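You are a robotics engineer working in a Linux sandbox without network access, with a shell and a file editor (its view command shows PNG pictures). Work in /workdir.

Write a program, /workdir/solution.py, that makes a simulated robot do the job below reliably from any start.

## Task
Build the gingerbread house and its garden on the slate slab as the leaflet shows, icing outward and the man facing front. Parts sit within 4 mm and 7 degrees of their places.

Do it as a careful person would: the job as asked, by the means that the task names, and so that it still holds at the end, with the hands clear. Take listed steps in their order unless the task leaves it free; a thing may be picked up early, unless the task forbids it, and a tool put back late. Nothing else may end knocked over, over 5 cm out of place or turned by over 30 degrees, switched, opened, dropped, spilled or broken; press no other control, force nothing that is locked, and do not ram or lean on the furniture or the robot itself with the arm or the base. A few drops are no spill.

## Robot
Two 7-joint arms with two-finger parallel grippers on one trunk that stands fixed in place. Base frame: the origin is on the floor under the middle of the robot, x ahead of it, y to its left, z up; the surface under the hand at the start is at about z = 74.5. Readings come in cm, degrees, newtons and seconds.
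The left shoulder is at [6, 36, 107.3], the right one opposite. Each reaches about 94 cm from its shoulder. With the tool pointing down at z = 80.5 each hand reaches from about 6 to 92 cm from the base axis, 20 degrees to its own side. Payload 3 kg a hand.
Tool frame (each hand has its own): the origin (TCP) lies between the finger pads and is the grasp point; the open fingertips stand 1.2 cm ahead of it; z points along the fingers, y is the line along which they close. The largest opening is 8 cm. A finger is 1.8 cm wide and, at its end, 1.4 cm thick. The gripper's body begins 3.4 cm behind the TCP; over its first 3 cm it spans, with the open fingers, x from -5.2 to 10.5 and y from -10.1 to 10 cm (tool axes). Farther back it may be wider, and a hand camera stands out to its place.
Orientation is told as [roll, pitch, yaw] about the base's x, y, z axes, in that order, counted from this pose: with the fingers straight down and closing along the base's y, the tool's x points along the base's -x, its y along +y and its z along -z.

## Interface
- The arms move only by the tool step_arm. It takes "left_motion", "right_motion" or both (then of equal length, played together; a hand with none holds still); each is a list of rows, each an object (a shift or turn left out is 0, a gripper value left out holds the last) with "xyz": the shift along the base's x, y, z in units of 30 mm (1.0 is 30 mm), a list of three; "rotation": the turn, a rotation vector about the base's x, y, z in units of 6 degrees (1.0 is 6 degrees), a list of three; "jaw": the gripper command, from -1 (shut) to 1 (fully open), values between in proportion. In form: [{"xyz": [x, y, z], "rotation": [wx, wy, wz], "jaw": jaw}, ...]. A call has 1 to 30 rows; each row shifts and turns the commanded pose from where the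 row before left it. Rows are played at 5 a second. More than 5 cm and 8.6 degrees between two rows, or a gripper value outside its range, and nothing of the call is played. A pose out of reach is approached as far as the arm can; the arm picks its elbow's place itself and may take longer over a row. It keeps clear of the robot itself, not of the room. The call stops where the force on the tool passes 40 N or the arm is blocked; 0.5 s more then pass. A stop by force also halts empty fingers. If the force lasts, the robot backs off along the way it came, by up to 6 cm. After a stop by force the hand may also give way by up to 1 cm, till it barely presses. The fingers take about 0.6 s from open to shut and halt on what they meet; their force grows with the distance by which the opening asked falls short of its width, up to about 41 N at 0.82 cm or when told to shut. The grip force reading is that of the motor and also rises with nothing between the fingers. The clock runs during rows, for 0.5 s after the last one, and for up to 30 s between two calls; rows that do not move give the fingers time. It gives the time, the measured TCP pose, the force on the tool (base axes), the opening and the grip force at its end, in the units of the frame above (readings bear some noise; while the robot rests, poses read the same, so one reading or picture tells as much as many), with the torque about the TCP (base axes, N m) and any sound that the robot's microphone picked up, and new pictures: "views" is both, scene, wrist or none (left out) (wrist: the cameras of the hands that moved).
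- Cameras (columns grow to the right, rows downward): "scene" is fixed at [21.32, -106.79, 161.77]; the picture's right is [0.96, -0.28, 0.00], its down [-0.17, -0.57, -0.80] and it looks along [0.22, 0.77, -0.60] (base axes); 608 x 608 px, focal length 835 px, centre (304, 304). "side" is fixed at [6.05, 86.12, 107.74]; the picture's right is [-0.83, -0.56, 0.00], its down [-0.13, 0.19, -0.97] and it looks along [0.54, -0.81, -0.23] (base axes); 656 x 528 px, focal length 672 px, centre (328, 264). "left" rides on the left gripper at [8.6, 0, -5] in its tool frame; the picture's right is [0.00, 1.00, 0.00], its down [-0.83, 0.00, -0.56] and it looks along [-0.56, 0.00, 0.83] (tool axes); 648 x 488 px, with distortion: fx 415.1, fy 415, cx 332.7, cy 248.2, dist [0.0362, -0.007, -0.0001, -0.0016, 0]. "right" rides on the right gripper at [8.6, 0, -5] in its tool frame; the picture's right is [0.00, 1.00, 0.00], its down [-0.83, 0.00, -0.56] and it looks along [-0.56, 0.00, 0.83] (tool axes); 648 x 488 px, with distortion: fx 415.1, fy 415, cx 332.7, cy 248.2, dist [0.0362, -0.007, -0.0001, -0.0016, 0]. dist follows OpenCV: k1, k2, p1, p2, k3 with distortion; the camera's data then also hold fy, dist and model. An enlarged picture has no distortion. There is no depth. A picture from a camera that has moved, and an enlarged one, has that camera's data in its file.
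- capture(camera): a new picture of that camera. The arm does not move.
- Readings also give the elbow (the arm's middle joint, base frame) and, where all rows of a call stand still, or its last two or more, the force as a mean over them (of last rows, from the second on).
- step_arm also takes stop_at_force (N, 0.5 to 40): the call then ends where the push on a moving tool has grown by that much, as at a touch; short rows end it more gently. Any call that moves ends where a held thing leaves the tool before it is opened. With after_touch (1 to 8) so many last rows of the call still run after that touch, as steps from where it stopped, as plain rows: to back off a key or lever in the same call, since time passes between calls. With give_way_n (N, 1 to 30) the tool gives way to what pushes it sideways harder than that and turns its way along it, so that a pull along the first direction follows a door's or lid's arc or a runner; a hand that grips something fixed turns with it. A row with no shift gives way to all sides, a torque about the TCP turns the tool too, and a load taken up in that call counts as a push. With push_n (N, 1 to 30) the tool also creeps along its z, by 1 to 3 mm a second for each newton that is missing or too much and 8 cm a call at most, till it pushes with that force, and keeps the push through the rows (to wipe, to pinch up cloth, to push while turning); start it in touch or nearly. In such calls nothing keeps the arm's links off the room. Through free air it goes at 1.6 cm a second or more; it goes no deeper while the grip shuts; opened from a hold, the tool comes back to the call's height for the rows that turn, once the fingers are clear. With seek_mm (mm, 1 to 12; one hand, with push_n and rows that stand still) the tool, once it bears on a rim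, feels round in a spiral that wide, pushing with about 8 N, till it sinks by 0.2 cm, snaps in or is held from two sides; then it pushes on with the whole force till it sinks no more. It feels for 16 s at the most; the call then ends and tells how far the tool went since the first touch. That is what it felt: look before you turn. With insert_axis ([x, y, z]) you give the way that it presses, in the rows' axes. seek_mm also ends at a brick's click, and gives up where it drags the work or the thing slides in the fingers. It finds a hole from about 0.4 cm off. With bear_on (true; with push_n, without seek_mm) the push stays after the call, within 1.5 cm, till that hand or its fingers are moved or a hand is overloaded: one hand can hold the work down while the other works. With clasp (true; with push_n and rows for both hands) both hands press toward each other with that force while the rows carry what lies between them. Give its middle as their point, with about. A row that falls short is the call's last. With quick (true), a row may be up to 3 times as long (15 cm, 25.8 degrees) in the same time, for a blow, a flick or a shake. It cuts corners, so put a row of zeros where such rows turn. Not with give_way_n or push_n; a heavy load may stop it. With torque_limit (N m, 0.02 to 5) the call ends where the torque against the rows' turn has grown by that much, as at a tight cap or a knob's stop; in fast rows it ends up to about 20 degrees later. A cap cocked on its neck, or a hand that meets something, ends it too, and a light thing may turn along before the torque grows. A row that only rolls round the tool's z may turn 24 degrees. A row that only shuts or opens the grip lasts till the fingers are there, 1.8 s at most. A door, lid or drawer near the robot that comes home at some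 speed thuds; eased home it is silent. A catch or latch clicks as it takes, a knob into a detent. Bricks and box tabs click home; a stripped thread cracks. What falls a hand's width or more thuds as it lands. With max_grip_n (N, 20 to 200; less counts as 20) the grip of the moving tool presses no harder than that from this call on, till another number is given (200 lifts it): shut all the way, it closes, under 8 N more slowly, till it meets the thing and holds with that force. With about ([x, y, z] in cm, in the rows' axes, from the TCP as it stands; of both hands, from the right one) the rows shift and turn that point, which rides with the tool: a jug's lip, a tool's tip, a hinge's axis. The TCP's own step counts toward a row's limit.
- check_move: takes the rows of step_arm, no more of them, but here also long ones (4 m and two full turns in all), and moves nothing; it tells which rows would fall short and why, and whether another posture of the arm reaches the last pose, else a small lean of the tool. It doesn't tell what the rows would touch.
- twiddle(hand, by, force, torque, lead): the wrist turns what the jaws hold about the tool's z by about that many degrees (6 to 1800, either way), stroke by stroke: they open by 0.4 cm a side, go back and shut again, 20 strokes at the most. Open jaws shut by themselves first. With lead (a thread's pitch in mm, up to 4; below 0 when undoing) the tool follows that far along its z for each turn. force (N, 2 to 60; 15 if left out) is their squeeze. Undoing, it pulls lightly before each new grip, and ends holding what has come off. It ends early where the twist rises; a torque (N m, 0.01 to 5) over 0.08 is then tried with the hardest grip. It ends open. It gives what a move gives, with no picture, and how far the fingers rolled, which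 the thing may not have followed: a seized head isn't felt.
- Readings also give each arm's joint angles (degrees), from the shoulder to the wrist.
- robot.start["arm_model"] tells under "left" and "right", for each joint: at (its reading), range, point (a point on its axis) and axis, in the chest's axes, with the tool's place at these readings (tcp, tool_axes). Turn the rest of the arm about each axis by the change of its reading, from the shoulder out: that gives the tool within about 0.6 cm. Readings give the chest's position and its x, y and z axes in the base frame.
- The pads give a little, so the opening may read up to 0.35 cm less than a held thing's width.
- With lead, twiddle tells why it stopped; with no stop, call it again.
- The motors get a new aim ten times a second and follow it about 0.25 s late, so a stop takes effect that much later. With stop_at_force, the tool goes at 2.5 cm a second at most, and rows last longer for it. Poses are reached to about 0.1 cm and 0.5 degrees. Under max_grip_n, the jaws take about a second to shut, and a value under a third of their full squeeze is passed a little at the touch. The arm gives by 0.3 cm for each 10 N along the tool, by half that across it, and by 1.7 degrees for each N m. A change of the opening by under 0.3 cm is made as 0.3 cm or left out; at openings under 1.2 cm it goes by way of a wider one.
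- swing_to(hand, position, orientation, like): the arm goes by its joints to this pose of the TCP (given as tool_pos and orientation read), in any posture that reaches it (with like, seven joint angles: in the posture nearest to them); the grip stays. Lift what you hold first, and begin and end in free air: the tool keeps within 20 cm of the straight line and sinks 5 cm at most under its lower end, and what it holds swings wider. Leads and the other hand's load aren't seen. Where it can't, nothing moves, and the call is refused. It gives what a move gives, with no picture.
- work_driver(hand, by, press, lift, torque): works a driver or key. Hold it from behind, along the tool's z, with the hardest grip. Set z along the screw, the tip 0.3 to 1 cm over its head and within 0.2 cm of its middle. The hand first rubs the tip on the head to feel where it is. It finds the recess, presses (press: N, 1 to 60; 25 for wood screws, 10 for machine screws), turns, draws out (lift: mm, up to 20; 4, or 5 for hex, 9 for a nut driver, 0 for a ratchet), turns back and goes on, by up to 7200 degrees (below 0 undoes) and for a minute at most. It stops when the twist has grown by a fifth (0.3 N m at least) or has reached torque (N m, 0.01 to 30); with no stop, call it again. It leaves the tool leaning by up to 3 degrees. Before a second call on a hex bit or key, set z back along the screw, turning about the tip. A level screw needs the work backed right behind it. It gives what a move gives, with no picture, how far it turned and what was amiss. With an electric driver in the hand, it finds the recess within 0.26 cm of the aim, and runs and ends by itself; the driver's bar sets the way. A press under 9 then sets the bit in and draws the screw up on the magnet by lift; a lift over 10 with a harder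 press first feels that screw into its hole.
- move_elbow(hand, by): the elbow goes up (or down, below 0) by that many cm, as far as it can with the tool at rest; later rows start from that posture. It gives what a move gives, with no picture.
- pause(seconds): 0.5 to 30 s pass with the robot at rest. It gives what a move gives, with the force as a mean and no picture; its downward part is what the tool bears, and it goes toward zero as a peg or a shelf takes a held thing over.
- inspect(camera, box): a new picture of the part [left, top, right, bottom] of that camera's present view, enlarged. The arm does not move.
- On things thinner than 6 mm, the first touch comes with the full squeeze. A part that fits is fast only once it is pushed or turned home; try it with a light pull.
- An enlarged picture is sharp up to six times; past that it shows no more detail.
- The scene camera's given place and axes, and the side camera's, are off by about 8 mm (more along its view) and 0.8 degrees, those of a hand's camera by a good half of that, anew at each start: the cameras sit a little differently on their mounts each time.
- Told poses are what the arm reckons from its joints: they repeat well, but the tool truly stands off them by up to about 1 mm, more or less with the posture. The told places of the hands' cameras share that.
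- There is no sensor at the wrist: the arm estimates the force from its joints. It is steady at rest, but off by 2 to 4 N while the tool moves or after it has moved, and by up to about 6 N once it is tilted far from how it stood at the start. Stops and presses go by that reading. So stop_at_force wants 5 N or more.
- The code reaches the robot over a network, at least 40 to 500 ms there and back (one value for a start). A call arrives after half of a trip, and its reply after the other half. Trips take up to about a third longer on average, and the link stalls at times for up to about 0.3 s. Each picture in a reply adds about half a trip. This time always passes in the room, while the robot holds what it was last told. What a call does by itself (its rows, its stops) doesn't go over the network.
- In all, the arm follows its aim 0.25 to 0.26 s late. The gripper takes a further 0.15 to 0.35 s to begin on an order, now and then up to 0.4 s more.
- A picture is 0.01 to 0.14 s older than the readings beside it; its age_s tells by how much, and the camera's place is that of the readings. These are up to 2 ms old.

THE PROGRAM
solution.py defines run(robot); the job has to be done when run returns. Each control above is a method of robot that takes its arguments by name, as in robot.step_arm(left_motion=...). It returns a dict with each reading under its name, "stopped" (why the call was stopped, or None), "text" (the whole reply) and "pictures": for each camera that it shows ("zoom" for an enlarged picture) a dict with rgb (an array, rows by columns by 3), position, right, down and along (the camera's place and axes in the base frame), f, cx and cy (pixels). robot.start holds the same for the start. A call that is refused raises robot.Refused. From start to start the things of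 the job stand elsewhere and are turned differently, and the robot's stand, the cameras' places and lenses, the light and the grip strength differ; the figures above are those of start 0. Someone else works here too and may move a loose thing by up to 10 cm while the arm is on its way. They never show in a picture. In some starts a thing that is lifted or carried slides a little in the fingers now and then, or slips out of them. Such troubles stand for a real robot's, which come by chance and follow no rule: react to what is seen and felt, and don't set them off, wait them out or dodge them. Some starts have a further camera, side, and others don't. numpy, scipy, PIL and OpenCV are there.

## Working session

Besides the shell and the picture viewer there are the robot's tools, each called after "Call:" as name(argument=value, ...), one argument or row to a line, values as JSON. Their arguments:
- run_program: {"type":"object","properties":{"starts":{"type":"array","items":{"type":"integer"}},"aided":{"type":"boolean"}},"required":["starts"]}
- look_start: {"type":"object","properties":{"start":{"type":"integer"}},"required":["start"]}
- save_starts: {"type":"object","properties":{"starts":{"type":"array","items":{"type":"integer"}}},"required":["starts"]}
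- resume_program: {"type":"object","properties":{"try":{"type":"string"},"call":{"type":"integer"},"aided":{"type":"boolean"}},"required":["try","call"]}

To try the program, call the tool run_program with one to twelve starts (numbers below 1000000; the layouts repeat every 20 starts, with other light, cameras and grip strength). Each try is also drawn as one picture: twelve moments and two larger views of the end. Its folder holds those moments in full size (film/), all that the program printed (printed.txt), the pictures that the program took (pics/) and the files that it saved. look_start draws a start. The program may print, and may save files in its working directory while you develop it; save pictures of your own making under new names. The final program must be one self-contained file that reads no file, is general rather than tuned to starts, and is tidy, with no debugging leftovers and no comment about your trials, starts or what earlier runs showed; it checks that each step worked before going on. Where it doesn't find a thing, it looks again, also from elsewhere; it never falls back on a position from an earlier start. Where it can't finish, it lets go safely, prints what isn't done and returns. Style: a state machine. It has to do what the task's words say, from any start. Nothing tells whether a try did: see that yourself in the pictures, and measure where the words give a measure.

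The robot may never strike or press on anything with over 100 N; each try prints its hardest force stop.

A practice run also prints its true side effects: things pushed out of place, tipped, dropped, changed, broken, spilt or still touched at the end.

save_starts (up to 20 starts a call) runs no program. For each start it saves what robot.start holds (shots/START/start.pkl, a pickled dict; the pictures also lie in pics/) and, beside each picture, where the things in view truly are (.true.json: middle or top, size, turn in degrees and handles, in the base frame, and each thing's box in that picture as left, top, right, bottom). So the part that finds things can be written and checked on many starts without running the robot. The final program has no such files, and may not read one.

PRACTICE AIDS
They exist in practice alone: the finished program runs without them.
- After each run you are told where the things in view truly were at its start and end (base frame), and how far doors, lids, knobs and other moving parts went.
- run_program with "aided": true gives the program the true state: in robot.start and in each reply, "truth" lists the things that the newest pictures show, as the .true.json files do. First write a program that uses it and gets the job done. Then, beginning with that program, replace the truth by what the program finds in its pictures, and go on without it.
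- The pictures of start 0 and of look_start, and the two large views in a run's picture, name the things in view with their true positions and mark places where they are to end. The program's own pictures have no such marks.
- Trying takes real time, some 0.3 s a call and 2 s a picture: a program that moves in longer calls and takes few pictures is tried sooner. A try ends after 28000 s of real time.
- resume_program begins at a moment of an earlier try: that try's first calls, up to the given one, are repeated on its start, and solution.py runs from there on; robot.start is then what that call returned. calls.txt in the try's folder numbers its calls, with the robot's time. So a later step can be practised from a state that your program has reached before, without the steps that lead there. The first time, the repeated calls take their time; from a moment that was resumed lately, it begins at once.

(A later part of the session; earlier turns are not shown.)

```bash
cd /workdir && cat src/e_find.py src/g_shop.py
```

```text
# ---------------------------------------------------------------- finding things

DOUBTFUL, CONVINCING, CLEAR = 0.25, 0.37, 0.53
STICK_REST_HEIGHT = 1.3


@dataclass
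class Sighting:
    """A thing as fitted to pictures: how well they agree, from 0 to 1, and how much of it they show."""
    thing: Thing
    agreement: float
    seen: float

    @property
    def merit(self):
        return self.agreement * min(1.0, self.seen / 25)

    @property
    def confirmed(self):
        return self.merit > CONVINCING

    @property
    def refuted(self):
        return self.seen > 15 and self.agreement < DOUBTFUL


def solids_of(things):
    return [solid for thing in things for solid in thing.solids()]


def blockers_for(thing, others):
    """The solids of the other things that are near enough to hide the thing."""
    return solids_of(other for other in others
                     if other is not thing and np.linalg.norm(other.middle - thing.middle) < 22 + other.shape.radius)


def colour_agreement(thing, views, blockers):
    """How well the pictures have the thing's colours where it would show them and not around it."""
    shape, hits = thing.shape, defaultdict(list)
    for view in views:
        hidden = view.cover(view.hands + [(solid, pose) for solid, pose in blockers if solid.colour == shape.colour]
                            + thing.solids())
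        halo = apply(thing.pose, shape.halo)
        halo = halo[view.contains(view.project(halo)) & ~view.lookup(hidden, halo)]
        hits["halo"] += list(1 - view.lookup(view.colours[shape.colour], halo))
        for colour, spots in shape.spots.items():
            points, normals = apply(thing.pose, spots[:, 0]), spots[:, 1] @ thing.pose[:3, :3].T
            sight = unit(view.eye - points)
            chosen = few(np.flatnonzero((sight * normals).sum(1) > 0.2), 80)
            chosen = chosen[view.shows((points + 0.25 * sight)[chosen], blockers + thing.solids(), 0.0)]
            image = view.colours[colour]
            image = image if colour == "bare" else cv2.dilate(image, disc(0.1 * view.scale))
            hits[colour] += list(view.lookup(image, points[chosen]))
    weights = [min(len(found), 16) * (0.3 if colour == "red" else 1) for colour, found in hits.items()]
    rates = [np.log(0.15 + 0.85 * np.mean(found)) if found else 0 for found in hits.values()]
    return np.exp(np.average(rates, weights=weights)) if hits[shape.colour] else 0.0


def refine(thing, views, things, spread):
    """Fits a thing to the pictures. The spread tells how far off it may be, along and about the base's axes."""
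    blockers = blockers_for(thing, things)
    result = fit(thing.shape, thing.pose, views, spread, blockers, shift(*thing.middle))
    return sighting_of(thing.at(result.change @ thing.pose), result, views, blockers)


def sighting_of(thing, result, views, blockers):
    return Sighting(thing, result.support * colour_agreement(thing, views, blockers), result.seen)


def refine_either_way(part, views, things, spread):
    """Fits a part whose iced face may have been taken for its bare one."""
    sighting = refine(part, views, things, spread)
    if part.kind not in PLATES or "bare" not in part.shape.spots:
        return sighting
    others = [thing for thing in things if thing is not part]
    reverse = refine(part.at(part.pose @ turn("z", 180)), views, others, spread)
    return reverse if reverse.merit > 1.2 * sighting.merit else sighting


def squeeze(kind):
    """A held biscuit is a little narrower along the line of the grip."""
    return np.diag([1, {"stick": 1.0, "roof": 0.97}.get(kind, 0.95), 1, 1])


def refine_held(part, views, things, hand):
    """Fits a part that may have slid or turned in the fingers, trying the smaller slides first."""
    blockers, sightings = blockers_for(part, things), []
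    wide = (0.9, 0.2, 0.9, 4, 10, 4)
    starts = [(0, 0, (0.4, 0.12, 0.4, 1, 4, 1)), (0, 0, wide)]
    starts += [(slide, angle, wide) for slide in (0.3, 1.5) for angle in (0, 20, -20, 40, -40, 65, -65)]
    for slide, angle, spread in starts:
        in_hand = shift(z=slide) @ turn("y", angle) @ inverse(hand) @ part.pose
        result = fit(part.shape, hand @ squeeze(part.kind) @ in_hand, views, spread, blockers, hand)
        sightings.append(sighting_of(part.at(result.change @ hand @ in_hand), result, views, blockers))
        best = max(sightings, key=lambda sighting: sighting.merit * (1.1 if sighting is sightings[0] else 1))
        if best.merit > (CLEAR if len(sightings) < 2 else CONVINCING):
            break
    return best


def level_slab(pose):
    """The slab's pose as it lies on the table."""
    return shift(*pose[:2, 3], TABLE_HEIGHT + SLAB_THICKNESS) @ turn("z", heading(pose[:3, 0]))


def calibrate_cameras(arms, slab, views):
    """Finds the slab's exact place, and each camera's mount and colour cast, from (arm, view) pairs of the slab."""
    top = slab.shape.spots["grey"]
    top = apply(slab.pose, top[top[:, 1, 2] > 0.9, 0])
    for arm in arms:
        tints = [view.lookup(view.tint, top[view.shows(top, [])]) for owner, view in views if owner is arm]
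        if len(tints) < 3:
            raise Trouble(f"the {arm.side} camera has too few views of the slab")
        arm.cast = np.median(np.concatenate(tints), axis=0)
    records = [(arms.index(arm), view, view.pose @ inverse(arm.mount)) for arm, view in views]
    for arm, view in views:
        view.cast = arm.cast

    def misses(values, seen):
        pose, mounts = shift(*values[:2], slab.pose[2, 3]) @ turn("z", values[2]), values[3:].reshape(2, 6)
        return np.concatenate([mounts.ravel() / 0.6] + [
            difference(pose, told @ twist(mounts[index]) @ relative) / (0.06, 0.06, 0.06, 0.25, 0.25, 0.1)
            for index, told, relative in seen])

    values = np.r_[slab.pose[:2, 3], heading(slab.pose[:3, 0]), np.zeros(12)]
    for spread in ((0.7, 0.7, 0.6, 0.8, 0.8, 1.2), (0.4, 0.4, 0.4, 0.8, 0.8, 0.8)):
        sightings = [refine(slab, [view], [], spread) for _, view, _ in records]
        seen = [(index, told, inverse(view.pose) @ sighting.thing.pose)
                for (index, view, told), sighting in zip(records, sightings) if sighting.confirmed]
        solution = least_squares(misses, values, args=(seen,), loss="soft_l1")
        values = solution.x
        slab.pose = shift(*values[:2], slab.pose[2, 3]) @ turn("z", values[2])
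        for index, view, told in records:
            arms[index].mount = twist(values[3:].reshape(2, 6)[index])
            view.pose = told @ arms[index].mount
    if len(seen) < len(records) - 2 or np.abs(solution.fun).max() > 10:
        raise Trouble("the pictures of the slab don't agree")


class Evidence:
    """What the colours of some pictures say for or against a kind of thing, where no known thing is."""

    def __init__(self, kind, views, known):
        self.kind, self.shape, self.views, self.maps = kind, SHAPES[kind], views, []
        main = self.shape.colour
        for view in views:
            covered = view.cover(solids_of(thing for thing in known if thing.kind not in SUPPORTS))
            alike = [thing for thing in known if thing.shape.colour == main or thing.kind.startswith("leaflet")]
            blind = view.cover(view.hands + solids_of(alike))
            blind[[0, -1]] = blind[:, [0, -1]] = True
            if main == "white":
                blind |= covered
            maps = {}
            for colour in self.shape.spots:
                image = cv2.dilate(view.colours[colour], disc(view.scale * (0.1 if colour in (main, "bare") else 0.3)))
                image = image - (0.9 if colour == "bare" else 0.4)
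                maps[colour] = np.where(blind | (covered & (image < 0)), 0, image)
            self.maps.append(maps)

    def admits(self, points, slack):
        """Which of the points may lie on the thing."""
        votes = np.array([view.lookup(cv2.dilate(maps[self.shape.colour], disc(slack * view.scale)), points)
                          for view, maps in zip(self.views, self.maps)])
        return (votes.max(0) > 0.3) & (votes.min(0) > -0.1)

    def scores(self, turns, middles):
        """How well the thing fits with these rotation matrices and places of its middle."""
        shape, total = self.shape, np.zeros(len(middles))
        turns = np.broadcast_to(turns, (len(middles), 3, 3)).transpose(0, 2, 1).astype(np.float32)
        for view, maps in zip(self.views, self.maps):
            inside = view.contains(view.project(middles), -shape.radius * view.scale)
            own, places = turns[inside], middles[inside, None]
            sight = own @ unit(view.eye - middles[inside])[..., None]
            total[inside] -= 1.5 * view.lookup(maps[shape.colour], (few(shape.halo, 24) - shape.middle) @ own + places).mean(1)
            for colour, spots in shape.spots.items():
                weight, spots = (3.0, few(spots, 50)) if colour == shape.colour else (2.5 / len(maps), few(spots, 16))
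                facing = (spots[:, 1] @ sight)[..., 0] > 0.15
                hits = view.lookup(maps[colour], (spots[:, 0] - shape.middle) @ own + places)
                total[inside] += weight * (hits * facing).sum(1) / (facing.sum(1) + 1)
        return total

    def best(self, turns, middles, scores, count):
        """The best poses that differ from each other."""
        poses = []
        while len(poses) < count and len(scores) and scores.max() > 0.8:
            i = scores.argmax()
            poses.append(frame(*turns[i].T, middles[i]) @ shift(*-self.shape.middle))
            alike = (turns * turns[i]).sum((1, 2)) > 1 + 2 * np.cos(np.radians(25))
            scores = np.where(alike & (np.linalg.norm(middles - middles[i], axis=1) < 1.5), 0, scores)
        return poses


def laid_out(evidence):
    """Likely poses of a thing that stands or lies as it was laid out, each with its spread."""
    kind, shape = evidence.kind, evidence.shape
    foot = SLAB_THICKNESS if kind == "slab" else BOARD_THICKNESS + STICK_REST_HEIGHT * (kind == "stick")
    pitch, step = (1.0, 6) if kind == "slab" else (0.6, 9)
    cells = np.mgrid[15:90:pitch, -75:75:pitch, 0:1].reshape(3, -1).T + (TABLE_HEIGHT + foot) * UP
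    cells = cells[evidence.admits(cells + np.median(shape.spots[shape.colour][:, 0, 2]) * UP, 0.6)]
    middles = few(cells, 2500) + shape.middle[2] * UP
    turns = np.array([turn("z", angle)[:3, :3] for angle in range(0, 360, step)])
    scores = np.concatenate([evidence.scores(rotation, middles) for rotation in turns])
    poses = evidence.best(np.repeat(turns, len(middles), 0), np.tile(middles, (len(turns), 1)), scores, 8)
    lean = {"roof": 4.0, "slab": 1.0}.get(kind, 0.5)
    return [(pose, (0.5, 0.5, 0.3, lean, lean, 4)) for pose in poses]


def facing_the_robot(evidence):
    """Likely poses of the leaflet, each with its spread."""
    grid = np.mgrid[55:115:1.5, -35:35:1.5, -30:31:5].reshape(3, -1).T
    turns = Rotation.from_rotvec(grid[:, 2:] * UP, degrees=True).as_matrix()
    middles = grid * (1, 1, 0) + (TABLE_HEIGHT + evidence.shape.middle[2]) * UP
    poses = evidence.best(turns, middles, evidence.scores(turns, middles), 5)
    return [(pose, (1, 1.2, 0.05, 0.1, 0.1, 3)) for pose in poses]


def tumbled(evidence):
    """Likely poses of a part that may lie in any way, found by trying many and improving the best."""
    shape, random = evidence.shape, np.random.default_rng(0)
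    cells = np.mgrid[15:90:0.8, -75:75:0.8, TABLE_HEIGHT + 0.5:TABLE_HEIGHT + 15:0.8].reshape(3, -1).T
    cells = cells[evidence.admits(cells, 0.2)]
    if not len(cells):
        return []

    def rated(turns, middles):
        matrices = turns.as_matrix()
        lowest = (matrices[:, 2] @ (shape.solids[0].corners - shape.middle).T).min(1) + middles[:, 2]
        return evidence.scores(matrices, middles) - 2 * np.maximum(TABLE_HEIGHT - lowest, 0)

    count, climbers, trials = 12000, 150, 8
    half_turns = Rotation.from_rotvec(np.r_[180 * np.eye(3), np.zeros((15, 3))], degrees=True)
    flat = (Rotation.from_rotvec(random.uniform(0, 360, (count // 2, 1)) * UP, degrees=True)
            * Rotation.from_rotvec(random.choice([0, 90, 180, 270], (count // 2, 1)) * (1, 0, 0), degrees=True))
    turns = Rotation.concatenate([flat, Rotation.from_quat(random.normal(size=(count // 2, 4)))])
    middles = random.choice(cells, count) - turns.apply(0.7 * (random.choice(shape.skin, count) - shape.middle))
    scores = rated(turns, middles)
    chosen = np.argsort(-scores)[:climbers]
    for size in np.geomspace(1.0, 0.15, 20):
        parents = np.repeat(chosen, trials)
        steps = size * random.normal(size=(len(parents), 6)) * (random.random((len(parents), 6)) < 0.6)
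        flips = random.integers(len(half_turns), size=len(parents))
        steps[::trials], flips[::trials] = 0, len(half_turns) - 1
        turns = turns[parents] * Rotation.from_rotvec(20 * steps[:, 3:], degrees=True) * half_turns[flips]
        middles = middles[parents] + steps[:, :3]
        scores = rated(turns, middles)
        chosen = scores.reshape(-1, trials).argmax(1) + np.arange(0, len(scores), trials)
    poses = evidence.best(turns[chosen].as_matrix(), middles[chosen], scores[chosen], 10)
    return [(pose, (0.4, 0.4, 0.4, 5, 5, 5)) for pose in poses]


def depths(thing, other):
    """How far points of the thing's skin lie inside the other thing."""
    return -other.shape.distance(apply(inverse(other.pose) @ thing.pose, thing.shape.skin))


def overlap(thing, other):
    return (depths(thing, other) > (0.25 if other.kind in SUPPORTS else 0)).mean() > 0.15


def identify(kinds, guesses, views, known, admissible=lambda thing: True):
    """Those of the wanted things that the pictures show, apart from the known ones; the clearest first."""
    found, kinds = [], list(kinds)
    while kinds and views:
        others, count = known + found, len(found)
        sightings = [refine(Thing(kind, pose), views, others, spread)
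                     for kind in sorted(set(kinds)) for pose, spread in guesses(Evidence(kind, views, others))]
        for sighting in sorted(sightings, key=lambda sighting: -sighting.merit):
            thing = sighting.thing
            if (sighting.confirmed and thing.kind in kinds and admissible(thing)
                    and not any(overlap(thing, other) for other in known + found)):
                found.append(thing)
                kinds.remove(thing.kind)
        if len(found) == count:
            break
    return found


def board_under(kind, parts, views):
    """The board, found by the parts that stand in their places on it and by its edges; or None."""
    pairs = [(part.pose[:3, 3] * (1, 1, 0), np.array([x, y, 0]))
             for part in parts for name, x, y in BOARDS[kind] if name == part.kind]
    options = []
    for (a, own_a), (b, own_b) in combinations(pairs, 2):
        pose = shift(*a) @ turn("z", heading(b - a) - heading(own_b - own_a)) @ shift(*-own_a)
        count = sum(np.linalg.norm(apply(pose, own) - point) < 0.5 for point, own in pairs)
        options += [(count + np.linalg.norm(b - a) / 100, pose)] if count > 1 else []
    if not options:
        return None
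    found = Thing(kind, moved(max(options, key=lambda option: option[0])[1], (TABLE_HEIGHT + BOARD_THICKNESS) * UP))
    result = fit(found.shape, found.pose, views, (0.2, 0.2, 0.02, 0.02, 0.02, 0.7), blockers_for(found, parts), found.pose)
    return found.at(result.change @ found.pose)


# ---------------------------------------------------------------- the table and what is on it

NEAR, ALIGNED = 0.3, 4.5
TALLEST_PART = 13.0


@dataclass(eq=False)
class Step:
    """One part to be set in: its place in the slab's frame, and the height above it at which it first touches."""
    name: str
    kind: str
    place: np.ndarray
    engagement: float = CLIP_HEIGHT


def leaflet_steps():
    steps = [Step(f"{side} wall", "wall", WALL_PLACES[side]) for side in SIDES]
    steps += [Step("door gable", "door gable", shift(y=-2), 6.0),
              Step("plain gable", "plain gable", shift(y=7) @ turn("z", 180), 6.0)]
    steps += [Step(f"{side} roof", "roof", ROOF_PLACES[side]) for side in SIDES]
    steps += [Step("candy stick", "stick", STICK_PLACE, 1.0)]
    steps += [Step(f"{side} short tree", "short tree", TREE_PLACES[side]) for side in SIDES]
    steps += [Step(f"{side} tall tree", "tall tree", TREE_PLACES[side] @ turn("z", 90), 6.0) for side in SIDES]
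    return steps + [Step("man", "man", MAN_PLACE), Step("fence", "fence", FENCE_PLACE)]


def is_at(part, place, distance=NEAR, angle=ALIGNED):
    """Whether the part is within so many cm and degrees of the place."""
    if part.kind == "stick":
        turned = np.degrees(np.arccos(min(1.0, abs(part.pose[:3, 1] @ place[:3, 1]))))
    else:
        turned = min(gap(part.pose, pose)[1] for pose in equivalents(part.kind, place))
    return turned < angle and np.linalg.norm(part.middle - apply(place, part.shape.middle)) < distance


def rests_on(upper, lower):
    return upper.middle[2] > lower.middle[2] and depths(upper.at(moved(upper.pose, -0.6 * UP)), lower).max() > 0.2


class Workshop:
    """What is known of the things on the table, and how the arms get about among them and look at them."""

    def __init__(self, robot):
        self.robot = robot
        self.arms = [Arm(robot, side) for side in SIDES]
        self.steps = leaflet_steps()
        self.slab, self.fixtures, self.parts = None, [], []
        self.dismissed = []

    # ---- what is known

    def things(self, but=None):
        return [thing for thing in [self.slab] + self.fixtures + self.parts if thing and thing is not but]

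    def missing(self):
        """The kinds of the parts whose whereabouts are unknown."""
        return list((Counter(step.kind for step in self.steps) - Counter(part.kind for part in self.parts)).elements())

    def target(self, step):
        return self.slab.pose @ step.place

    def placed(self, step):
        """The part that is in this step's place, or None."""
        return next((part for part in self.parts if part.kind == step.kind and is_at(part, self.target(step))), None)

    def dismiss(self, part):
        """Forgets a part that proved of no use, so that it is looked for anew."""
        self.parts.remove(part)
        self.dismissed.append(part)

    def loose(self):
        placed = [self.placed(step) for step in self.steps]
        return [part for part in self.parts if part not in placed]

    @property
    def holder(self):
        return next((arm for arm in self.arms if arm.held), None)

    def other(self, arm):
        return self.arms[arm is self.arms[0]]

    def free_arms(self, point):
        """The arms that hold nothing, the one nearest to the point first."""
        return sorted((arm for arm in self.arms if not arm.held),
                      key=lambda arm: np.linalg.norm(point - arm.chain.shoulder))

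    # ---- getting about

    def try_travel(self, arm, goal):
        if np.allclose(arm.aim, goal, atol=0.01):
            return True
        floor = TABLE_HEIGHT + TALLEST_PART if self.missing() else BOARD_CLEARANCE
        for refusals in range(4):
            ways = routes(arm, self.other(arm), goal, self.things(but=arm.held), floor)
            way = next(islice(ways, refusals, None), None)
            if way is None:
                break
            start, end, joints = way
            if not arm.move(start, 2.0):
                raise Trouble(f"the {arm.side} hand was stopped on its way up")
            if arm.swing(end, joints):
                if not arm.move(goal, 1.0, stop_at_force=12):
                    raise Trouble(f"the {arm.side} hand was stopped on its way down")
                return True
        return False

    def park(self, arm):
        return not arm.held and any(self.try_travel(arm, shift(x, y * arm.chain.outward, 110) @ FINGERS_DOWN)
                                    for x, y in ((36, 55), (42, 42), (48, 30)))

    def travel(self, arm, goal):
        """Goes to the pose by a clear way, with the other arm moved aside if need be. False where there is none."""
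        return arm.chain.solve(goal) is not None and (
            self.try_travel(arm, goal) or any(self.park(aside) and self.try_travel(arm, goal)
                                              for aside in (self.other(arm), arm)))

    def go(self, arm, goal):
        if not self.travel(arm, goal):
            arm.dead_ends.append(goal)
            raise Trouble(f"the {arm.side} arm finds no clear way")

    # ---- looking

    def photo(self, arm, box=None):
        if box is None:
            picture = self.robot.capture(camera=arm.side)["pictures"][arm.side]
        else:
            picture = self.robot.inspect(camera=arm.side, box=box)["pictures"]["zoom"]
        fingers = [(solid, arm.pose) for solid in finger_solids(round(arm.opening, 2))]
        return View(picture, arm.camera_pose(picture), fingers + self.other(arm).solids(), arm.cast)

    def anchor(self, views):
        """Corrects the common pose of these pictures by the slab in them, and gives the sighting of it."""
        sighting = refine(self.slab, views, self.things(), (0.12, 0.12, 0.12, 0.1, 0.1, 0.15))
        for view in views if sighting.confirmed else []:
            view.pose = self.slab.pose @ inverse(sighting.thing.pose) @ view.pose
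        return sighting

    def close_up(self, arm, thing):
        """An enlarged picture of the thing, and the sighting of the slab that goes with it."""
        whole = self.photo(arm)
        pixels = whole.project(apply(thing.pose, thing.shape.skin))
        extent = np.ptp(pixels, axis=0) + 5 * whole.focal / np.linalg.norm(thing.middle - whole.eye)
        size = whole.size * np.clip((extent / whole.size).max(), 0.25, 1.0)
        corner = np.clip((pixels.min(0) + pixels.max(0) - size) / 2, 0, whole.size - size)
        enlarged = self.photo(arm, [int(value) for value in (*corner, *(corner + size))])
        return enlarged, self.anchor([whole, enlarged])

    def both_views(self, arm, thing):
        """The pictures of a thing at this arm's fingers: its own, and a close one from the other hand."""
        own = self.photo(arm)
        beside, slab = self.close_up(self.other(arm), thing)
        if self.anchor([own]).refuted and slab.refuted:
            raise Trouble("the slab is not where it was")
        return [own, beside]

    def vantages(self, thing, descent=0.0):
        """Brings a free hand's camera to one good view of the thing after another, and yields its arm."""
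        sights = []
        for arm in self.free_arms(thing.middle):
            other = self.other(arm)
            if np.linalg.norm(other.pose[:2, 3] - thing.middle[:2]) < 25:
                self.park(other)
            for tool in viewpoints(arm, other, thing, self.things(but=thing), descent)[:30]:
                sight = unit((tool @ CAMERA_PLACE)[:3, 3] - thing.middle)
                if len(sights) < 3 and all(sight @ earlier < 0.85 for earlier in sights) and self.travel(arm, tool):
                    sights.append(sight)
                    yield arm

    def look_around(self, point):
        """Pictures of the table round a point, from up to four sides."""
        views, azimuths = [], [0, 110, -110, 55, -55, 180]
        centre = np.r_[point[:2], TABLE_HEIGHT + 4]
        for arm in self.free_arms(centre):
            if len(views) < 3:
                self.park(self.other(arm))
                for azimuth in list(azimuths):
                    directions = product((40, 33), azimuth + np.array([0, 20, -20]), (55, 67, 45))
                    tools = stations(arm, self.other(arm), centre, self.things(), directions)
                    if len(views) < 4 and any(self.travel(arm, tool) for tool, _ in islice(tools, 4)):
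                        views.append(self.photo(arm))
                        azimuths.remove(azimuth)
        return views

    def follow_slab(self, views):
        """Finds the slab anew after it has been moved, and with it all that stands on it."""
        riders = [part for part in self.parts if part not in self.loose()]
        for slab in identify(["slab"], laid_out, views, self.fixtures + self.loose()):
            change = level_slab(slab.pose) @ inverse(self.slab.pose)
            for thing in [self.slab] + riders:
                thing.pose = change @ thing.pose

    def find_boards(self, views):
        for found in filter(None, (board_under(kind, self.loose(), views) for kind in BOARDS)):
            self.fixtures = [thing for thing in self.fixtures if thing.kind != found.kind] + [found]

    def find_missing(self, views):
        def in_place(evidence):
            return [(self.target(step), (0.3, 0.3, 0.3, 3, 3, 3))
                    for step in self.steps if step.kind == evidence.kind and not self.placed(step)]

        def anyhow(evidence):
            return in_place(evidence) + laid_out(evidence) + tumbled(evidence)

        def admissible(thing):
            return sum(thing.kind == other.kind and is_at(thing, other.pose, 1.0, 15) for other in self.dismissed) < 3

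        self.parts[:0] = identify(self.missing(), anyhow, views, self.things(), admissible)

    def take_stock(self, views):
        """Checks all things against the pictures, and finds again those that are gone from where they were."""
        slabs = [self.anchor([view]) for view in views]
        if sum(slab.refuted for slab in slabs) > sum(slab.confirmed for slab in slabs):
            self.follow_slab(views)
        self.find_missing(views)
        count, held = len(self.parts), [arm.held for arm in self.arms]
        for part in sorted(self.parts, key=lambda part: -part.middle[2]):
            placed = filter(None, map(self.placed, self.steps))
            if part in held or any(rests_on(upper, part) for upper in placed):
                continue
            sighting = refine_either_way(part, views, self.things(), (0.3, 0.3, 0.2, 2, 2, 2))
            if sighting.refuted:
                self.parts.remove(part)
            elif sighting.confirmed and not is_at(sighting.thing, part.pose, 0.25, 3):
                part.pose = sighting.thing.pose
        if len(self.parts) < count:
            self.find_missing(views)
            self.find_boards(views)
```

```bash
cd /workdir && cat src/f_plan.py
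```

```text
# ---------------------------------------------------------------- planning

PICK_TILT, PLACE_TILT = 60.0, 50.0
STAND_OFF = 13.0
LINK_ROOM = 2.5
BOARD_CLEARANCE = TABLE_HEIGHT + 1.8
# Ways out from among the things: the shift and the turn for each cm of height.
STRAIGHT_UP = np.r_[UP, 0, 0, 0]
SLANTWISE = STRAIGHT_UP + np.random.default_rng(0).normal(size=(40, 6)) * (0.3, 0.3, 0, 1.5, 1.5, 0)

# Grips across a plate's edges: the middle (x, z), the closing line's angle from x, and the width.
EDGE_GRIPS = {"wall": [(x, 3.0, 90, 6.0) for x in (-5.55, -2.5, 0, 2.5, 5.55)],
              "door gable": [(side * 3.8, 2.4, 0, 4.8) for side in (-1, 1)] + [(0, 7.8, 90, 6.8)]
              + [(side * 5.85, 3.52, 90, 7.05) for side in (-1, 1)],
              "plain gable": [(side * 5.85, 3.52, 90, 7.05) for side in (-1, 1)],
              "short tree": [(0, 3.0, 90, 6.0), (0, 0.5, 0, 5.6), (0, 2.7, 0, 4.6), (0, 4.6, 0, 3.6)],
              "tall tree": [(0, 0.5, 0, 5.6), (0, 2.7, 0, 4.6), (0, 4.6, 0, 3.6)],
              "man": [(0, 3.95, 0, 4.88), (0, 5.5, 0, 2.2), (0, 0.25, 0, 3.8)],
              "fence": [(0, 1.3, 0, 6.4), (0, 2.0, 0, 6.4)] + [(x, 1.7, 90, 3.4) for x in (-0.8, 0.8)]}
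# Ways to set the pads on a grip's middle, with a cost: deep, by their tips, by their corners, and a little aslant.
EDGE_HOLDS = [(turn("x", roll) @ shift(aside, 0, -back), cost + abs(roll) / 8) for roll in (0, -7, 7)
              for aside, back, cost in ((0, 0, 0), (0, 0.35, 0.15), (0, 0.65, 0.6), (0, 0.95, 1.2), (0, 1.05, 2.0),
                                        (0.5, 0.92, 1.7), (-0.5, 0.92, 1.7), (0.5, 1.04, 2.4), (-0.5, 1.04, 2.4))]
KNOB_HOLDS = [(shift(z=-back), cost) for back, cost in ((0.6, 0), (0.85, 0.3), (1.1, 0.9))]


def skins(things):
    return np.concatenate([apply(thing.pose, thing.shape.skin) for thing in things] + [np.zeros((0, 3))])


def opening_for(width, play):
    return round(min(width + play, FULL_OPENING), 1)


@dataclass(eq=False)
class Grip:
    """The tool's pose in a part's frame, the width between the pads, and how poor a hold it is."""
    kind: str
    pose: np.ndarray
    width: float
    cost: float = 0.0

    def resembles(self, other):
        return (np.abs(self.pose - other.pose) < (0.3, 0.3, 0.3, 0.9)).all()

    @cached_property
    def fits(self):
        """Whether the fingers get there, and meet the part first where they are meant to."""
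        skin = SHAPES[self.kind].skin
        way_in = np.array([self.pose @ shift(z=-back) for back in (0, 1.5, 3)])
        return (room(finger_solids(round(self.width + 0.4, 1)), self.pose, skin, 0.2) > 0
                and room(finger_solids(opening_for(self.width, GRASP_PLAY)), way_in, skin, 0.3).min() > 0.2)


def grip_centres(kind):
    """Poses whose y is a line to close along, with the width there, a cost, and the ways to set the pads on it."""
    body = SHAPES[kind].solids[0]
    if kind == "stick":
        for y in (0, -3, 3):
            yield shift(y=y) @ turn("z", 90), 1.0, abs(y) / 2, [(shift(z=-0.8), 0)]
        return
    pad = np.mgrid[-0.8:0.81:0.2, -0.8:0.81:0.2].reshape(2, -1).T
    for point in np.mgrid[-5.6:5.7:0.8, -6.6:11:0.6].reshape(2, -1).T:
        depth = -outline_distance(body.outline, np.r_[[point], pad + point])
        if (depth > 0).mean() > 0.35 and depth[0] < 2.1:
            cost = 2 * (depth <= 0).mean() + abs(point[0]) / 4 + 0.5 * max(0, 1.8 - depth[0]) + 2 * (kind == "roof")
            centre = body.pose @ shift(*point, (body.low + body.high) / 2) @ inverse(FACING)
            yield centre, THICKNESS, cost, [(shift(z=-0.25), 0)]
    for x, z, angle, width in EDGE_GRIPS.get(kind, []):
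        yield shift(x, 0, z) @ turn("y", angle) @ turn("z", 90), width, 1.8 + abs(x) / 4, EDGE_HOLDS
    if kind == "roof":
        for y in (0, -3.5, 3.5):
            yield shift(0, y, THICKNESS / 2) @ turn("z", 90), 7.2, 1.8 + abs(y) / 4, EDGE_HOLDS
        for angle in (0, 90):
            yield shift(z=THICKNESS + 0.8) @ turn("z", angle), 1.7, 0, KNOB_HOLDS


@lru_cache(maxsize=None)
def grips(kind):
    """All grips that keep the hand's body off the part itself."""
    shape, found = SHAPES[kind], []
    points = np.r_[shape.solids[0].corners, few(shape.skin, 100)]
    rounds = np.array([turn("y", angle) @ turn("z", flip) @ FINGERS_DOWN
                       for angle in range(0, 360, 15) for flip in (0, 180)])
    for centre, width, cost, holds in grip_centres(kind):
        for hold, extra in holds:
            poses = centre @ rounds @ hold
            found += [Grip(kind, pose, width, cost + extra + 2.5 * (0.4 - spare))
                      for pose, spare in zip(poses, room(HAND_BODY, poses, points, 0.4)) if spare > 0.25]
    return found


def equivalents(kind, pose):
    """The poses in which a part looks the same."""
    if kind == "stick":
        return [pose @ turn("z", flip) @ turn("y", roll) for flip in (0, 180) for roll in range(0, 360, 15)]
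    return [pose, pose @ turn("z", 180)] if kind in ("roof", "short tree", "tall tree", "fence") else [pose]


def slant(tools, limit):
    """A cost for how far the tool is from pointing down; infinite beyond the limit."""
    tilts = np.degrees(np.arccos(np.clip(-tools[..., 2, 2], -1, 1)))
    return np.where(tilts < limit, tilts ** 2 / 2500, np.inf)


def floor_under(part):
    return min(lowest(part.shape.solids, part.pose), TABLE_HEIGHT + BOARD_THICKNESS + 0.3)


def crowding(tool, width, play, points, floor, slack=0.0):
    """A cost for how little room the hand has, shut at this pose and open on its way there; infinite for none."""
    def too_tight():
        return fingers + slack <= 0.07 or body + slack <= 0.3

    way_in = np.array([tool @ shift(z=-back) for back in (0.0, 1.5, APPROACH)])
    opened, shut = (finger_solids(opening_for(width, extra)) for extra in (play, 0))
    body, fingers = lowest(HAND_BODY, tool) - BOARD_CLEARANCE + 0.8, lowest(opened, tool) - floor
    if not too_tight():
        body = min(body, room(HAND_BODY, way_in, points, 1.2).min())
    if not too_tight():
        fingers = min(fingers, room(opened, way_in, points, 0.4).min(), room(shut, tool, points, 0.4))
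    return np.inf if too_tight() else 2.5 * (1.2 - body) + 3 * (0.4 - fingers)


def posture(arm, tool, around):
    """Joint angles that reach the pose with the arm clear of the points, or None."""
    joints = arm.chain.solve(tool)
    return joints if joints is not None and arm.chain.link_room(joints, around) > LINK_ROOM else None


def strain(arm, tool, rise, around):
    """A cost for how near the arm is to its limits at this pose and above it; infinite where it cannot get there."""
    cost = 0.0
    for pose in (tool, moved(tool, rise * UP), tool @ shift(z=-APPROACH)):
        joints = posture(arm, pose, around)
        failures = sum(np.less(gap(pose, dead_end), (3, 20)).all() for dead_end in arm.dead_ends)
        if joints is None or failures > 1:
            return np.inf
        cost = max(cost, max(AT_EASE - arm.chain.ease(joints), 0) / 8 + abs(joints[2]) / 100 + 2 * failures)
    return cost


def arm_gap(arm, joints, other, other_joints):
    (a, a_radii), (b, b_radii) = arm.chain.spheres(joints), other.chain.spheres(other_joints)
    return (np.linalg.norm(a[:, None] - b, axis=2) - a_radii[:, None] - b_radii).min()


@dataclass
class Plan:
    """A hand and its grip; where the part goes to, and how far above that it is let go."""
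    cost: float = np.inf
    arm: Arm = None
    grip: Grip = None
    goal: np.ndarray = None
    drop: float = 0.0

    def __bool__(self):
        return bool(self.cost < np.inf)

    def plus(self, cost):
        return replace(self, cost=self.cost + cost)


def cheapest(plans):
    return min(plans, key=lambda plan: plan.cost, default=Plan())


class Planner:
    """Chooses hands and grips for one part among the other things, and avoids grips that have failed."""

    def __init__(self, arms, part, target, rise, others, failures):
        self.arms, self.part, self.rise, self.others = arms, part, rise, others
        self.goals = equivalents(part.kind, target)
        self.around = skins(others)
        self.at_part, self.at_target = (self.around[np.linalg.norm(self.around - pose[:3, 3], axis=1) < 30]
                                        for pose in (part.pose, target))
        self.grips = grips(part.kind)
        self.poses = np.array([grip.pose for grip in self.grips])
        self.costs = np.array([grip.cost + 1.5 * sum(map(grip.resembles, failures)) for grip in self.grips])
        self.pick_slants = slant(part.pose @ self.poses, PICK_TILT)
        self.place_slants = np.min([slant(goal @ self.poses, PLACE_TILT) for goal in self.goals], axis=0)
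        self.floor = floor_under(part)
        self.fitting, self.setting = lru_cache(None)(self.fitting), lru_cache(None)(self.setting)

    def taking(self, index):
        """A plan for each hand that can take the part where it lies with the grip of this number."""
        grip = self.grips[index]
        tool = self.part.pose @ grip.pose
        cost = crowding(tool, grip.width, GRASP_PLAY, self.at_part, self.floor)
        if cost == np.inf or not grip.fits:
            return []
        cost += self.costs[index] + self.pick_slants[index]
        plans = [Plan(cost + np.linalg.norm(tool[:3, 3] - arm.chain.shoulder) / 60, arm, grip) for arm in self.arms]
        return list(filter(None, (plan.plus(strain(plan.arm, tool, 3, self.around)) for plan in plans)))

    def fitting(self, grip, slack=0.0):
        """Plans for how a hand with this grip has room at the part's place."""
        def plan(goal, drop):
            tool = moved(goal @ grip.pose, drop * UP)
            cost = crowding(tool, grip.width, RELEASE_PLAY, self.at_target, 0, slack) + 2.5 * drop
            return Plan(cost, None, grip, goal, drop)

        slants = slant(np.array(self.goals) @ grip.pose, PLACE_TILT + 40 * slack)
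        plans = [cheapest(plan(self.goals[i], drop) for drop in (0.05, 0.35)).plus(slants[i])
                 for i in np.argsort(slants)[:6] if slants[i] < np.inf]
        return list(filter(None, plans))

    def setting(self, arm, grip, slack=0.0):
        """The best way for this hand and grip to set the part in its place."""
        return cheapest(replace(plan, arm=arm).plus(strain(arm, plan.goal @ grip.pose, self.rise, self.around))
                        for plan in self.fitting(grip, slack))

    def transfer(self):
        """The best plan by which one hand takes the part and sets it in."""
        best, bounds = Plan(), self.costs + self.pick_slants + self.place_slants
        for index in np.argsort(bounds):
            if bounds[index] + 0.6 >= best.cost:
                break
            best = cheapest([best] + [self.setting(plan.arm, plan.grip).plus(plan.cost) for plan in self.taking(index)])
        return best

    @cached_property
    def takings(self):
        """All plans to take the part, the best first."""
        plans = [plan for index in np.flatnonzero(self.pick_slants < np.inf) for plan in self.taking(index)]
        return sorted(plans, key=lambda plan: plan.cost)

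    def fetch(self):
        """The best plan to take the part, only to put it down again."""
        return cheapest(self.takings)

    def relay(self):
        """The best plan to take the part such that the other hand can take it over and set it in."""
        tried, plans = [], []
        for plan in self.takings:
            if not any(plan.arm is earlier.arm and plan.grip.resembles(earlier.grip) for earlier in tried):
                tried.append(plan)
                plans += filter(None, [plan.plus(self.handover(plan.arm, plan.grip).cost)])
            if len(plans) == 8 or len(tried) == 40:
                break
        return cheapest(plans)

    def handover(self, giver, held, meeting=None):
        """The best plan for the other hand to take the part over; its goal is where the hands meet."""
        taker = next(arm for arm in self.arms if arm is not giver)
        skin = few(hand_skin(opening_for(held.width, RELEASE_PLAY)), 700)
        skin = np.concatenate([apply(held.pose @ shift(z=-back), skin) for back in (0, 5)])
        options, bounds = [], self.costs + self.place_slants
        apart = self.poses[:, :3, 2] @ held.pose[:3, 2] < 0.4
        for index in (i for i in np.argsort(bounds) if apart[i] and bounds[i] < np.inf):
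            grip = self.grips[index]
            way_in = np.array([grip.pose @ shift(z=-back) for back in (0, 4, 8)])
            if len(options) < 40 and self.fitting(grip, 0.0) and grip.fits:
                spare = room(HAND_BODY + finger_solids(opening_for(grip.width, GRASP_PLAY)), way_in, skin, 2.0).min()
                if spare > 0.6 and self.setting(taker, grip):
                    options.append(self.setting(taker, grip).plus(self.costs[index] + 2 - spare))
        for plan in sorted(options, key=lambda plan: plan.cost)[:12]:
            for pose in self.meetings(giver, held, plan.grip) if meeting is None else [meeting]:
                if self.can_meet(pose, (giver, held), (taker, plan.grip)):
                    return replace(plan, goal=pose)
        return Plan()

    def meetings(self, giver, held, grip):
        """Poses of the part in which both hands come slantwise from above, each from its own side."""
        a, b = held.pose[:3, 2], grip.pose[:3, 2]
        up, across = -unit(a + b), unit(b - a) * giver.chain.outward
        level = inverse(frame(np.cross(across, up), across, up, self.part.shape.middle))
        middle = self.goals[0][:3, 3]
        for height, ahead, aside, yaw in product((11, 17, 24), (0, 8), (0, -14, 14), (0, -35, 35, -70, 70)):
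            yield shift(middle[0] + ahead, aside, TABLE_HEIGHT + height) @ turn("z", yaw) @ level

    def can_meet(self, pose, *hands):
        """Whether both hands reach the part there, with room around them and between the arms."""
        postures = []
        for arm, grip in hands:
            tools = np.array([pose @ grip.pose @ shift(z=-back) for back in (0, STAND_OFF)])
            postures.append([posture(arm, tool, self.around) for tool in tools])
            if (any(joints is None for joints in postures[-1]) or lowest(HAND_BODY, tools[0]) < BOARD_CLEARANCE + 1.5
                    or room(HAND_BODY + finger_solids(FULL_OPENING), tools, self.around, 2).min() < 2):
                return False
        return (room(self.part.shape.solids, pose, self.around, 2) >= 2
                and all(arm_gap(hands[0][0], postures[0][i], hands[1][0], postures[1][1 - i]) > 3.5 for i in (0, 1)))


def grounded(part, around):
    """The part as it comes to lie on the table, a board or the slab; None where the ground is not flat."""
    pose, solids = part.pose, part.shape.solids
    if part.kind in PLATES:
        normal = pose[:3, 1] * np.sign(pose[2, 1])
        tilt = unit(np.cross(normal, UP)) * np.degrees(np.arccos(min(normal[2], 1)))
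        pose = shift(*part.middle) @ twist(np.r_[0, 0, 0, tilt]) @ shift(*-part.middle) @ pose
    for ground in TABLE_HEIGHT + np.array([0, BOARD_THICKNESS, SLAB_THICKNESS]):
        laid = moved(pose, (ground - lowest(solids, pose)) * UP)
        if ground < lowest(solids, part.pose) + 0.4 and room(solids, moved(laid, 0.3 * UP), around, 0.3) > 0.2:
            return part.at(laid)
    return None


def is_in_the_open(part, arms, around):
    """Whether a hand can take the part with room to spare."""
    options, floor = grips(part.kind), floor_under(part)
    tools = part.pose @ np.array([grip.pose for grip in options])
    for index in np.flatnonzero(slant(tools, 35) < np.inf):
        grip, tool = options[index], tools[index]
        if (crowding(tool, grip.width, GRASP_PLAY, around, floor) < 1.2 and grip.fits
                and any(strain(arm, tool, 3, around) < 2 for arm in arms)):
            return True
    return False


def presses(part, arms, around):
    """Plans to set the shut fingers on top of the part, the best first."""
    spots = part.shape.spots[part.shape.colour]
    points = apply(part.pose, spots[spots[:, 1] @ part.pose[2, :3] > 0.6, 0])
    points = points[np.argsort(np.linalg.norm(points - part.middle, axis=1))]
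    plans = []
    for point, yaw, tilt in product(points[::1 + len(points) // 7], range(0, 360, 20), (0, 25, -25, 45, -45, 58, -58)):
        tool = shift(*point) @ turn("yz", (tilt, yaw)) @ FINGERS_DOWN @ shift(z=-1.2)
        tool = moved(tool, (point[2] - lowest(finger_solids(0), tool)) * UP)
        cost = crowding(tool, 0, 0, around, TABLE_HEIGHT) + slant(tool, 90) + np.linalg.norm(point - part.middle) / 2
        if cost < np.inf:
            grip = Grip(part.kind, inverse(part.pose) @ tool, 0)
            plans += filter(None, [Plan(cost + strain(arm, tool, 0, around), arm, grip) for arm in arms])
    return sorted(plans, key=lambda plan: plan.cost)


def dragging(part, arms, slab, others):
    """A plan to draw a lying part, under the shut fingers, by the shortest way to where it can be taken."""
    around, solids = skins(others), part.shape.solids
    around = around[np.linalg.norm(around - part.middle, axis=1) < 35]
    plans = [] if part.kind in PLATES and abs(part.pose[2, 1]) < 0.2 else presses(part, arms, around)
    least_room = min(room(solids, moved(part.pose, 0.2 * UP), around, 0.2), 0.15) - 0.1
    foremost = min(apply(inverse(slab.pose), part.middle)[1], -8)
    moves = product((3, 5, 8, 12), range(0, 360, 30), (0, 30, -30, 60, -60, 90, -90)) if plans else []
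    for distance, way, yaw in sorted(moves, key=lambda move: move[0] + abs(move[2]) / 15):
        step = np.r_[distance * turn("z", way)[:3, 0], yaw * UP]
        poses = np.array([advanced(shift(*part.middle), share * step) @ shift(*-part.middle) @ part.pose
                          for share in np.linspace(0, 1, 2 + int(distance + abs(yaw) / 15))[1:]])
        if (apply(inverse(slab.pose), part.middle + step[:3])[1] < foremost
                or room(solids, shift(z=0.2) @ poses, around, 0.2).min() < least_room):
            continue
        end = grounded(part.at(poses[-1]), around)
        for plan in plans[:60] if end and is_in_the_open(end, arms, around) else []:
            tools = poses @ plan.grip.pose
            if (all(crowding(tool, 0, 0, around, TABLE_HEIGHT) < 2.5 for tool in tools[::-1])
                    and is_steady(plan.arm, part.pose @ plan.grip.pose, tools[-1], around)):
                return replace(plan, goal=poses[-1])
    return Plan()


def is_steady(arm, start, end, around):
    """Whether the arm gets from one pose to the other in a straight line without a change of its posture."""
    first = arm.chain.solve(start)
    last = arm.chain.follow(end, first)
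    return (arm.chain.ease(last) > JOINT_MARGIN and np.abs(last - first).max() < 110
            and arm.chain.clears_column(last) and arm.chain.link_room(last, around) > LINK_ROOM)


def way_out(part, others):
    """The direction in which the part comes free most easily."""
    ways = [UP] + [unit((x, y, 1)) for x, y in arc(0, 0, 1, count=6)]
    around = skins(others)
    spare = [room(part.shape.solids, np.array([moved(part.pose, way * far) for far in (1, 2, 3, 4)]), around, 0.3).sum()
             for way in ways]
    return ways[0 if spare[0] > max(spare) - 1.0 else np.argmax(spare)]


def stations(arm, other, centre, others, directions):
    """Those of the camera's distances, azimuths and elevations that are within reach and clear."""
    around = skins(others)
    for direction in directions:
        tool = looking(centre, *direction)
        joints = posture(arm, tool, around)
        if (joints is not None and tool[0, 3] > 18 and arm_gap(arm, joints, other, other.joints) > 5
                and room(HAND_BODY + finger_solids(FULL_OPENING), tool, around, 4) >= 4):
            yield tool, joints


def viewpoints(arm, other, thing, others, descent):
    """Tool poses from which the arm's camera sees the thing well, now and after a descent; the best first."""
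    spots = np.concatenate([few(spots, 60 if colour == thing.shape.colour else 12)
                            for colour, spots in thing.shape.spots.items() if colour != "bare"])
    points, normals = apply(thing.pose, spots[:, 0]), spots[:, 1] @ thing.pose[:3, :3].T
    standing, centre = blockers_for(thing, others), thing.middle - descent / 2 * UP

    def visibility(eye, lower):
        sight = unit(eye - points + lower)
        shown = np.clip((sight * normals).sum(1), 0, 0.7)
        for solid, pose in standing + [(solid, moved(pose, -lower)) for solid, pose in other.solids()]:
            shown[solid.hides(apply(inverse(pose), points - lower + 0.3 * sight), apply(inverse(pose), eye))] = 0
        return shown.mean()

    found, other_sight = [], unit((other.pose @ CAMERA_PLACE)[:3, 3] - thing.middle)
    for tool, joints in stations(arm, other, centre, others + [thing],
                                 product((28, 36), range(0, 360, 20), (25, 40, 55, 75))):
        eye = (tool @ CAMERA_PLACE)[:3, 3]
        effort = np.linalg.norm(eye - centre) / 200 + np.abs(joints - arm.joints).max() / 800
        sameness = 0.3 * (unit(eye - centre) @ other_sight) ** 2 if other.held else 0
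        found.append((min(visibility(eye, lower * UP) for lower in {0, descent}) * (1 - effort - sameness), tool))
    return [tool for _, tool in sorted(found, key=lambda option: -option[0])]


def routes(arm, other, goal, others, floor):
    """Clear ways to the goal, the lowest first: up to one pose, by the joints to another, and down."""
    around = skins(others)
    load = [(HAND_BODY + finger_solids(round(arm.opening, 1)), np.eye(4))]
    load += [(arm.held.shape.solids, arm.in_hand)] if arm.held else []
    least_gap = min(1.5, arm_gap(arm, arm.joints, other, other.joints) - 0.5)

    def spare(tool):
        return min(room(solids, tool @ pose, around, 2.5) for solids, pose in load)

    def clear(tool, joints):
        return (all(lowest(solids, tool @ pose) > floor + 2 for solids, pose in load) and spare(tool) >= 2.5
                and arm_gap(arm, joints, other, other.joints) > least_gap
                and arm.chain.link_room(joints, around) > LINK_ROOM)

    def climb(foot, seed, way):
        least_room = min(spare(foot), 0.8) - 0.1
        for height in (0, 3, 6, 10, 14, 19, 25) if way is STRAIGHT_UP else (1.5, 3, 4.5, 6, 8, 10, 12, 14, 17, 20):
            tool = advanced(foot, height * way)
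            joints = arm.chain.follow(tool, seed) if height else seed
            if height and (arm.chain.ease(joints) < 3 or np.abs(joints - seed).max() > 45
                           or way is not STRAIGHT_UP and spare(tool) < least_room):
                return
            if clear(tool, joints):
                yield height, tool, joints
            seed = joints

    def ladder(foot, seed):
        rungs = []
        for way in [STRAIGHT_UP, *SLANTWISE]:
            top = max((tool[2, 3] for _, tool, _ in rungs), default=0)
            if top > TABLE_HEIGHT + 19:
                break
            rungs += [rung for rung in climb(foot, seed, way) if rung[1][2, 3] > top]
        return rungs

    final = arm.chain.solve(goal)
    if final is None or arm_gap(arm, final, other, other.joints) < 3:
        return
    for (_, start, first), (_, end, last) in sorted(product(ladder(arm.aim, arm.joints), ladder(goal, final)),
                                                    key=lambda pair: pair[0][0] + pair[1][0]):
        count = int(gap(start, end)[0] / 2 + np.abs(last - first).max() / 10) + 1
        if all(clear(arm.chain.forward(joints)[0], joints) for joints in np.linspace(first, last, count + 2)[1:-1]):
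            yield start, end, last


def free_spots(arm, slab, others):
    """Tool poses that have the held part just above the table or a board, the most open places first."""
    around, part = skins(others), arm.held
    load = [(HAND_BODY + finger_solids(FULL_OPENING), np.eye(4)), (part.shape.solids, arm.in_hand)]
    spots = []
    for x, y in product(range(-40, 41, 4), range(-8, 21, 3)):
        point = apply(slab.pose, (x, y, 0))
        distances = np.linalg.norm(around[:, :2] - point[:2], axis=1)
        ground = around[distances < 1, 2].max(initial=TABLE_HEIGHT)
        if ground < TABLE_HEIGHT + BOARD_THICKNESS + 0.2:
            edge, tall = (distances[around[:, 2] > ground + height].min(initial=15) for height in (0.3, 4))
            spots.append((min(edge, 8) + 0.4 * tall - abs(point[1]) / 10, np.r_[point[:2], ground]))
    for (_, spot), yaw in product(sorted(spots, key=lambda spot: -spot[0]), (0, 45, -45, 90, -90)):
        tool = shift(*spot) @ turn("z", yaw) @ shift(*-part.middle) @ arm.pose
        tool = moved(tool, UP * (spot[2] + 1.6 - min(lowest(solids, tool @ pose) for solids, pose in load)))
        if (all(room(solids, tool @ pose, around, 1.5) >= 1.5 for solids, pose in load)
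                and strain(arm, tool, 2, around) < 2):
            yield moved(tool, 1.5 * UP)
```

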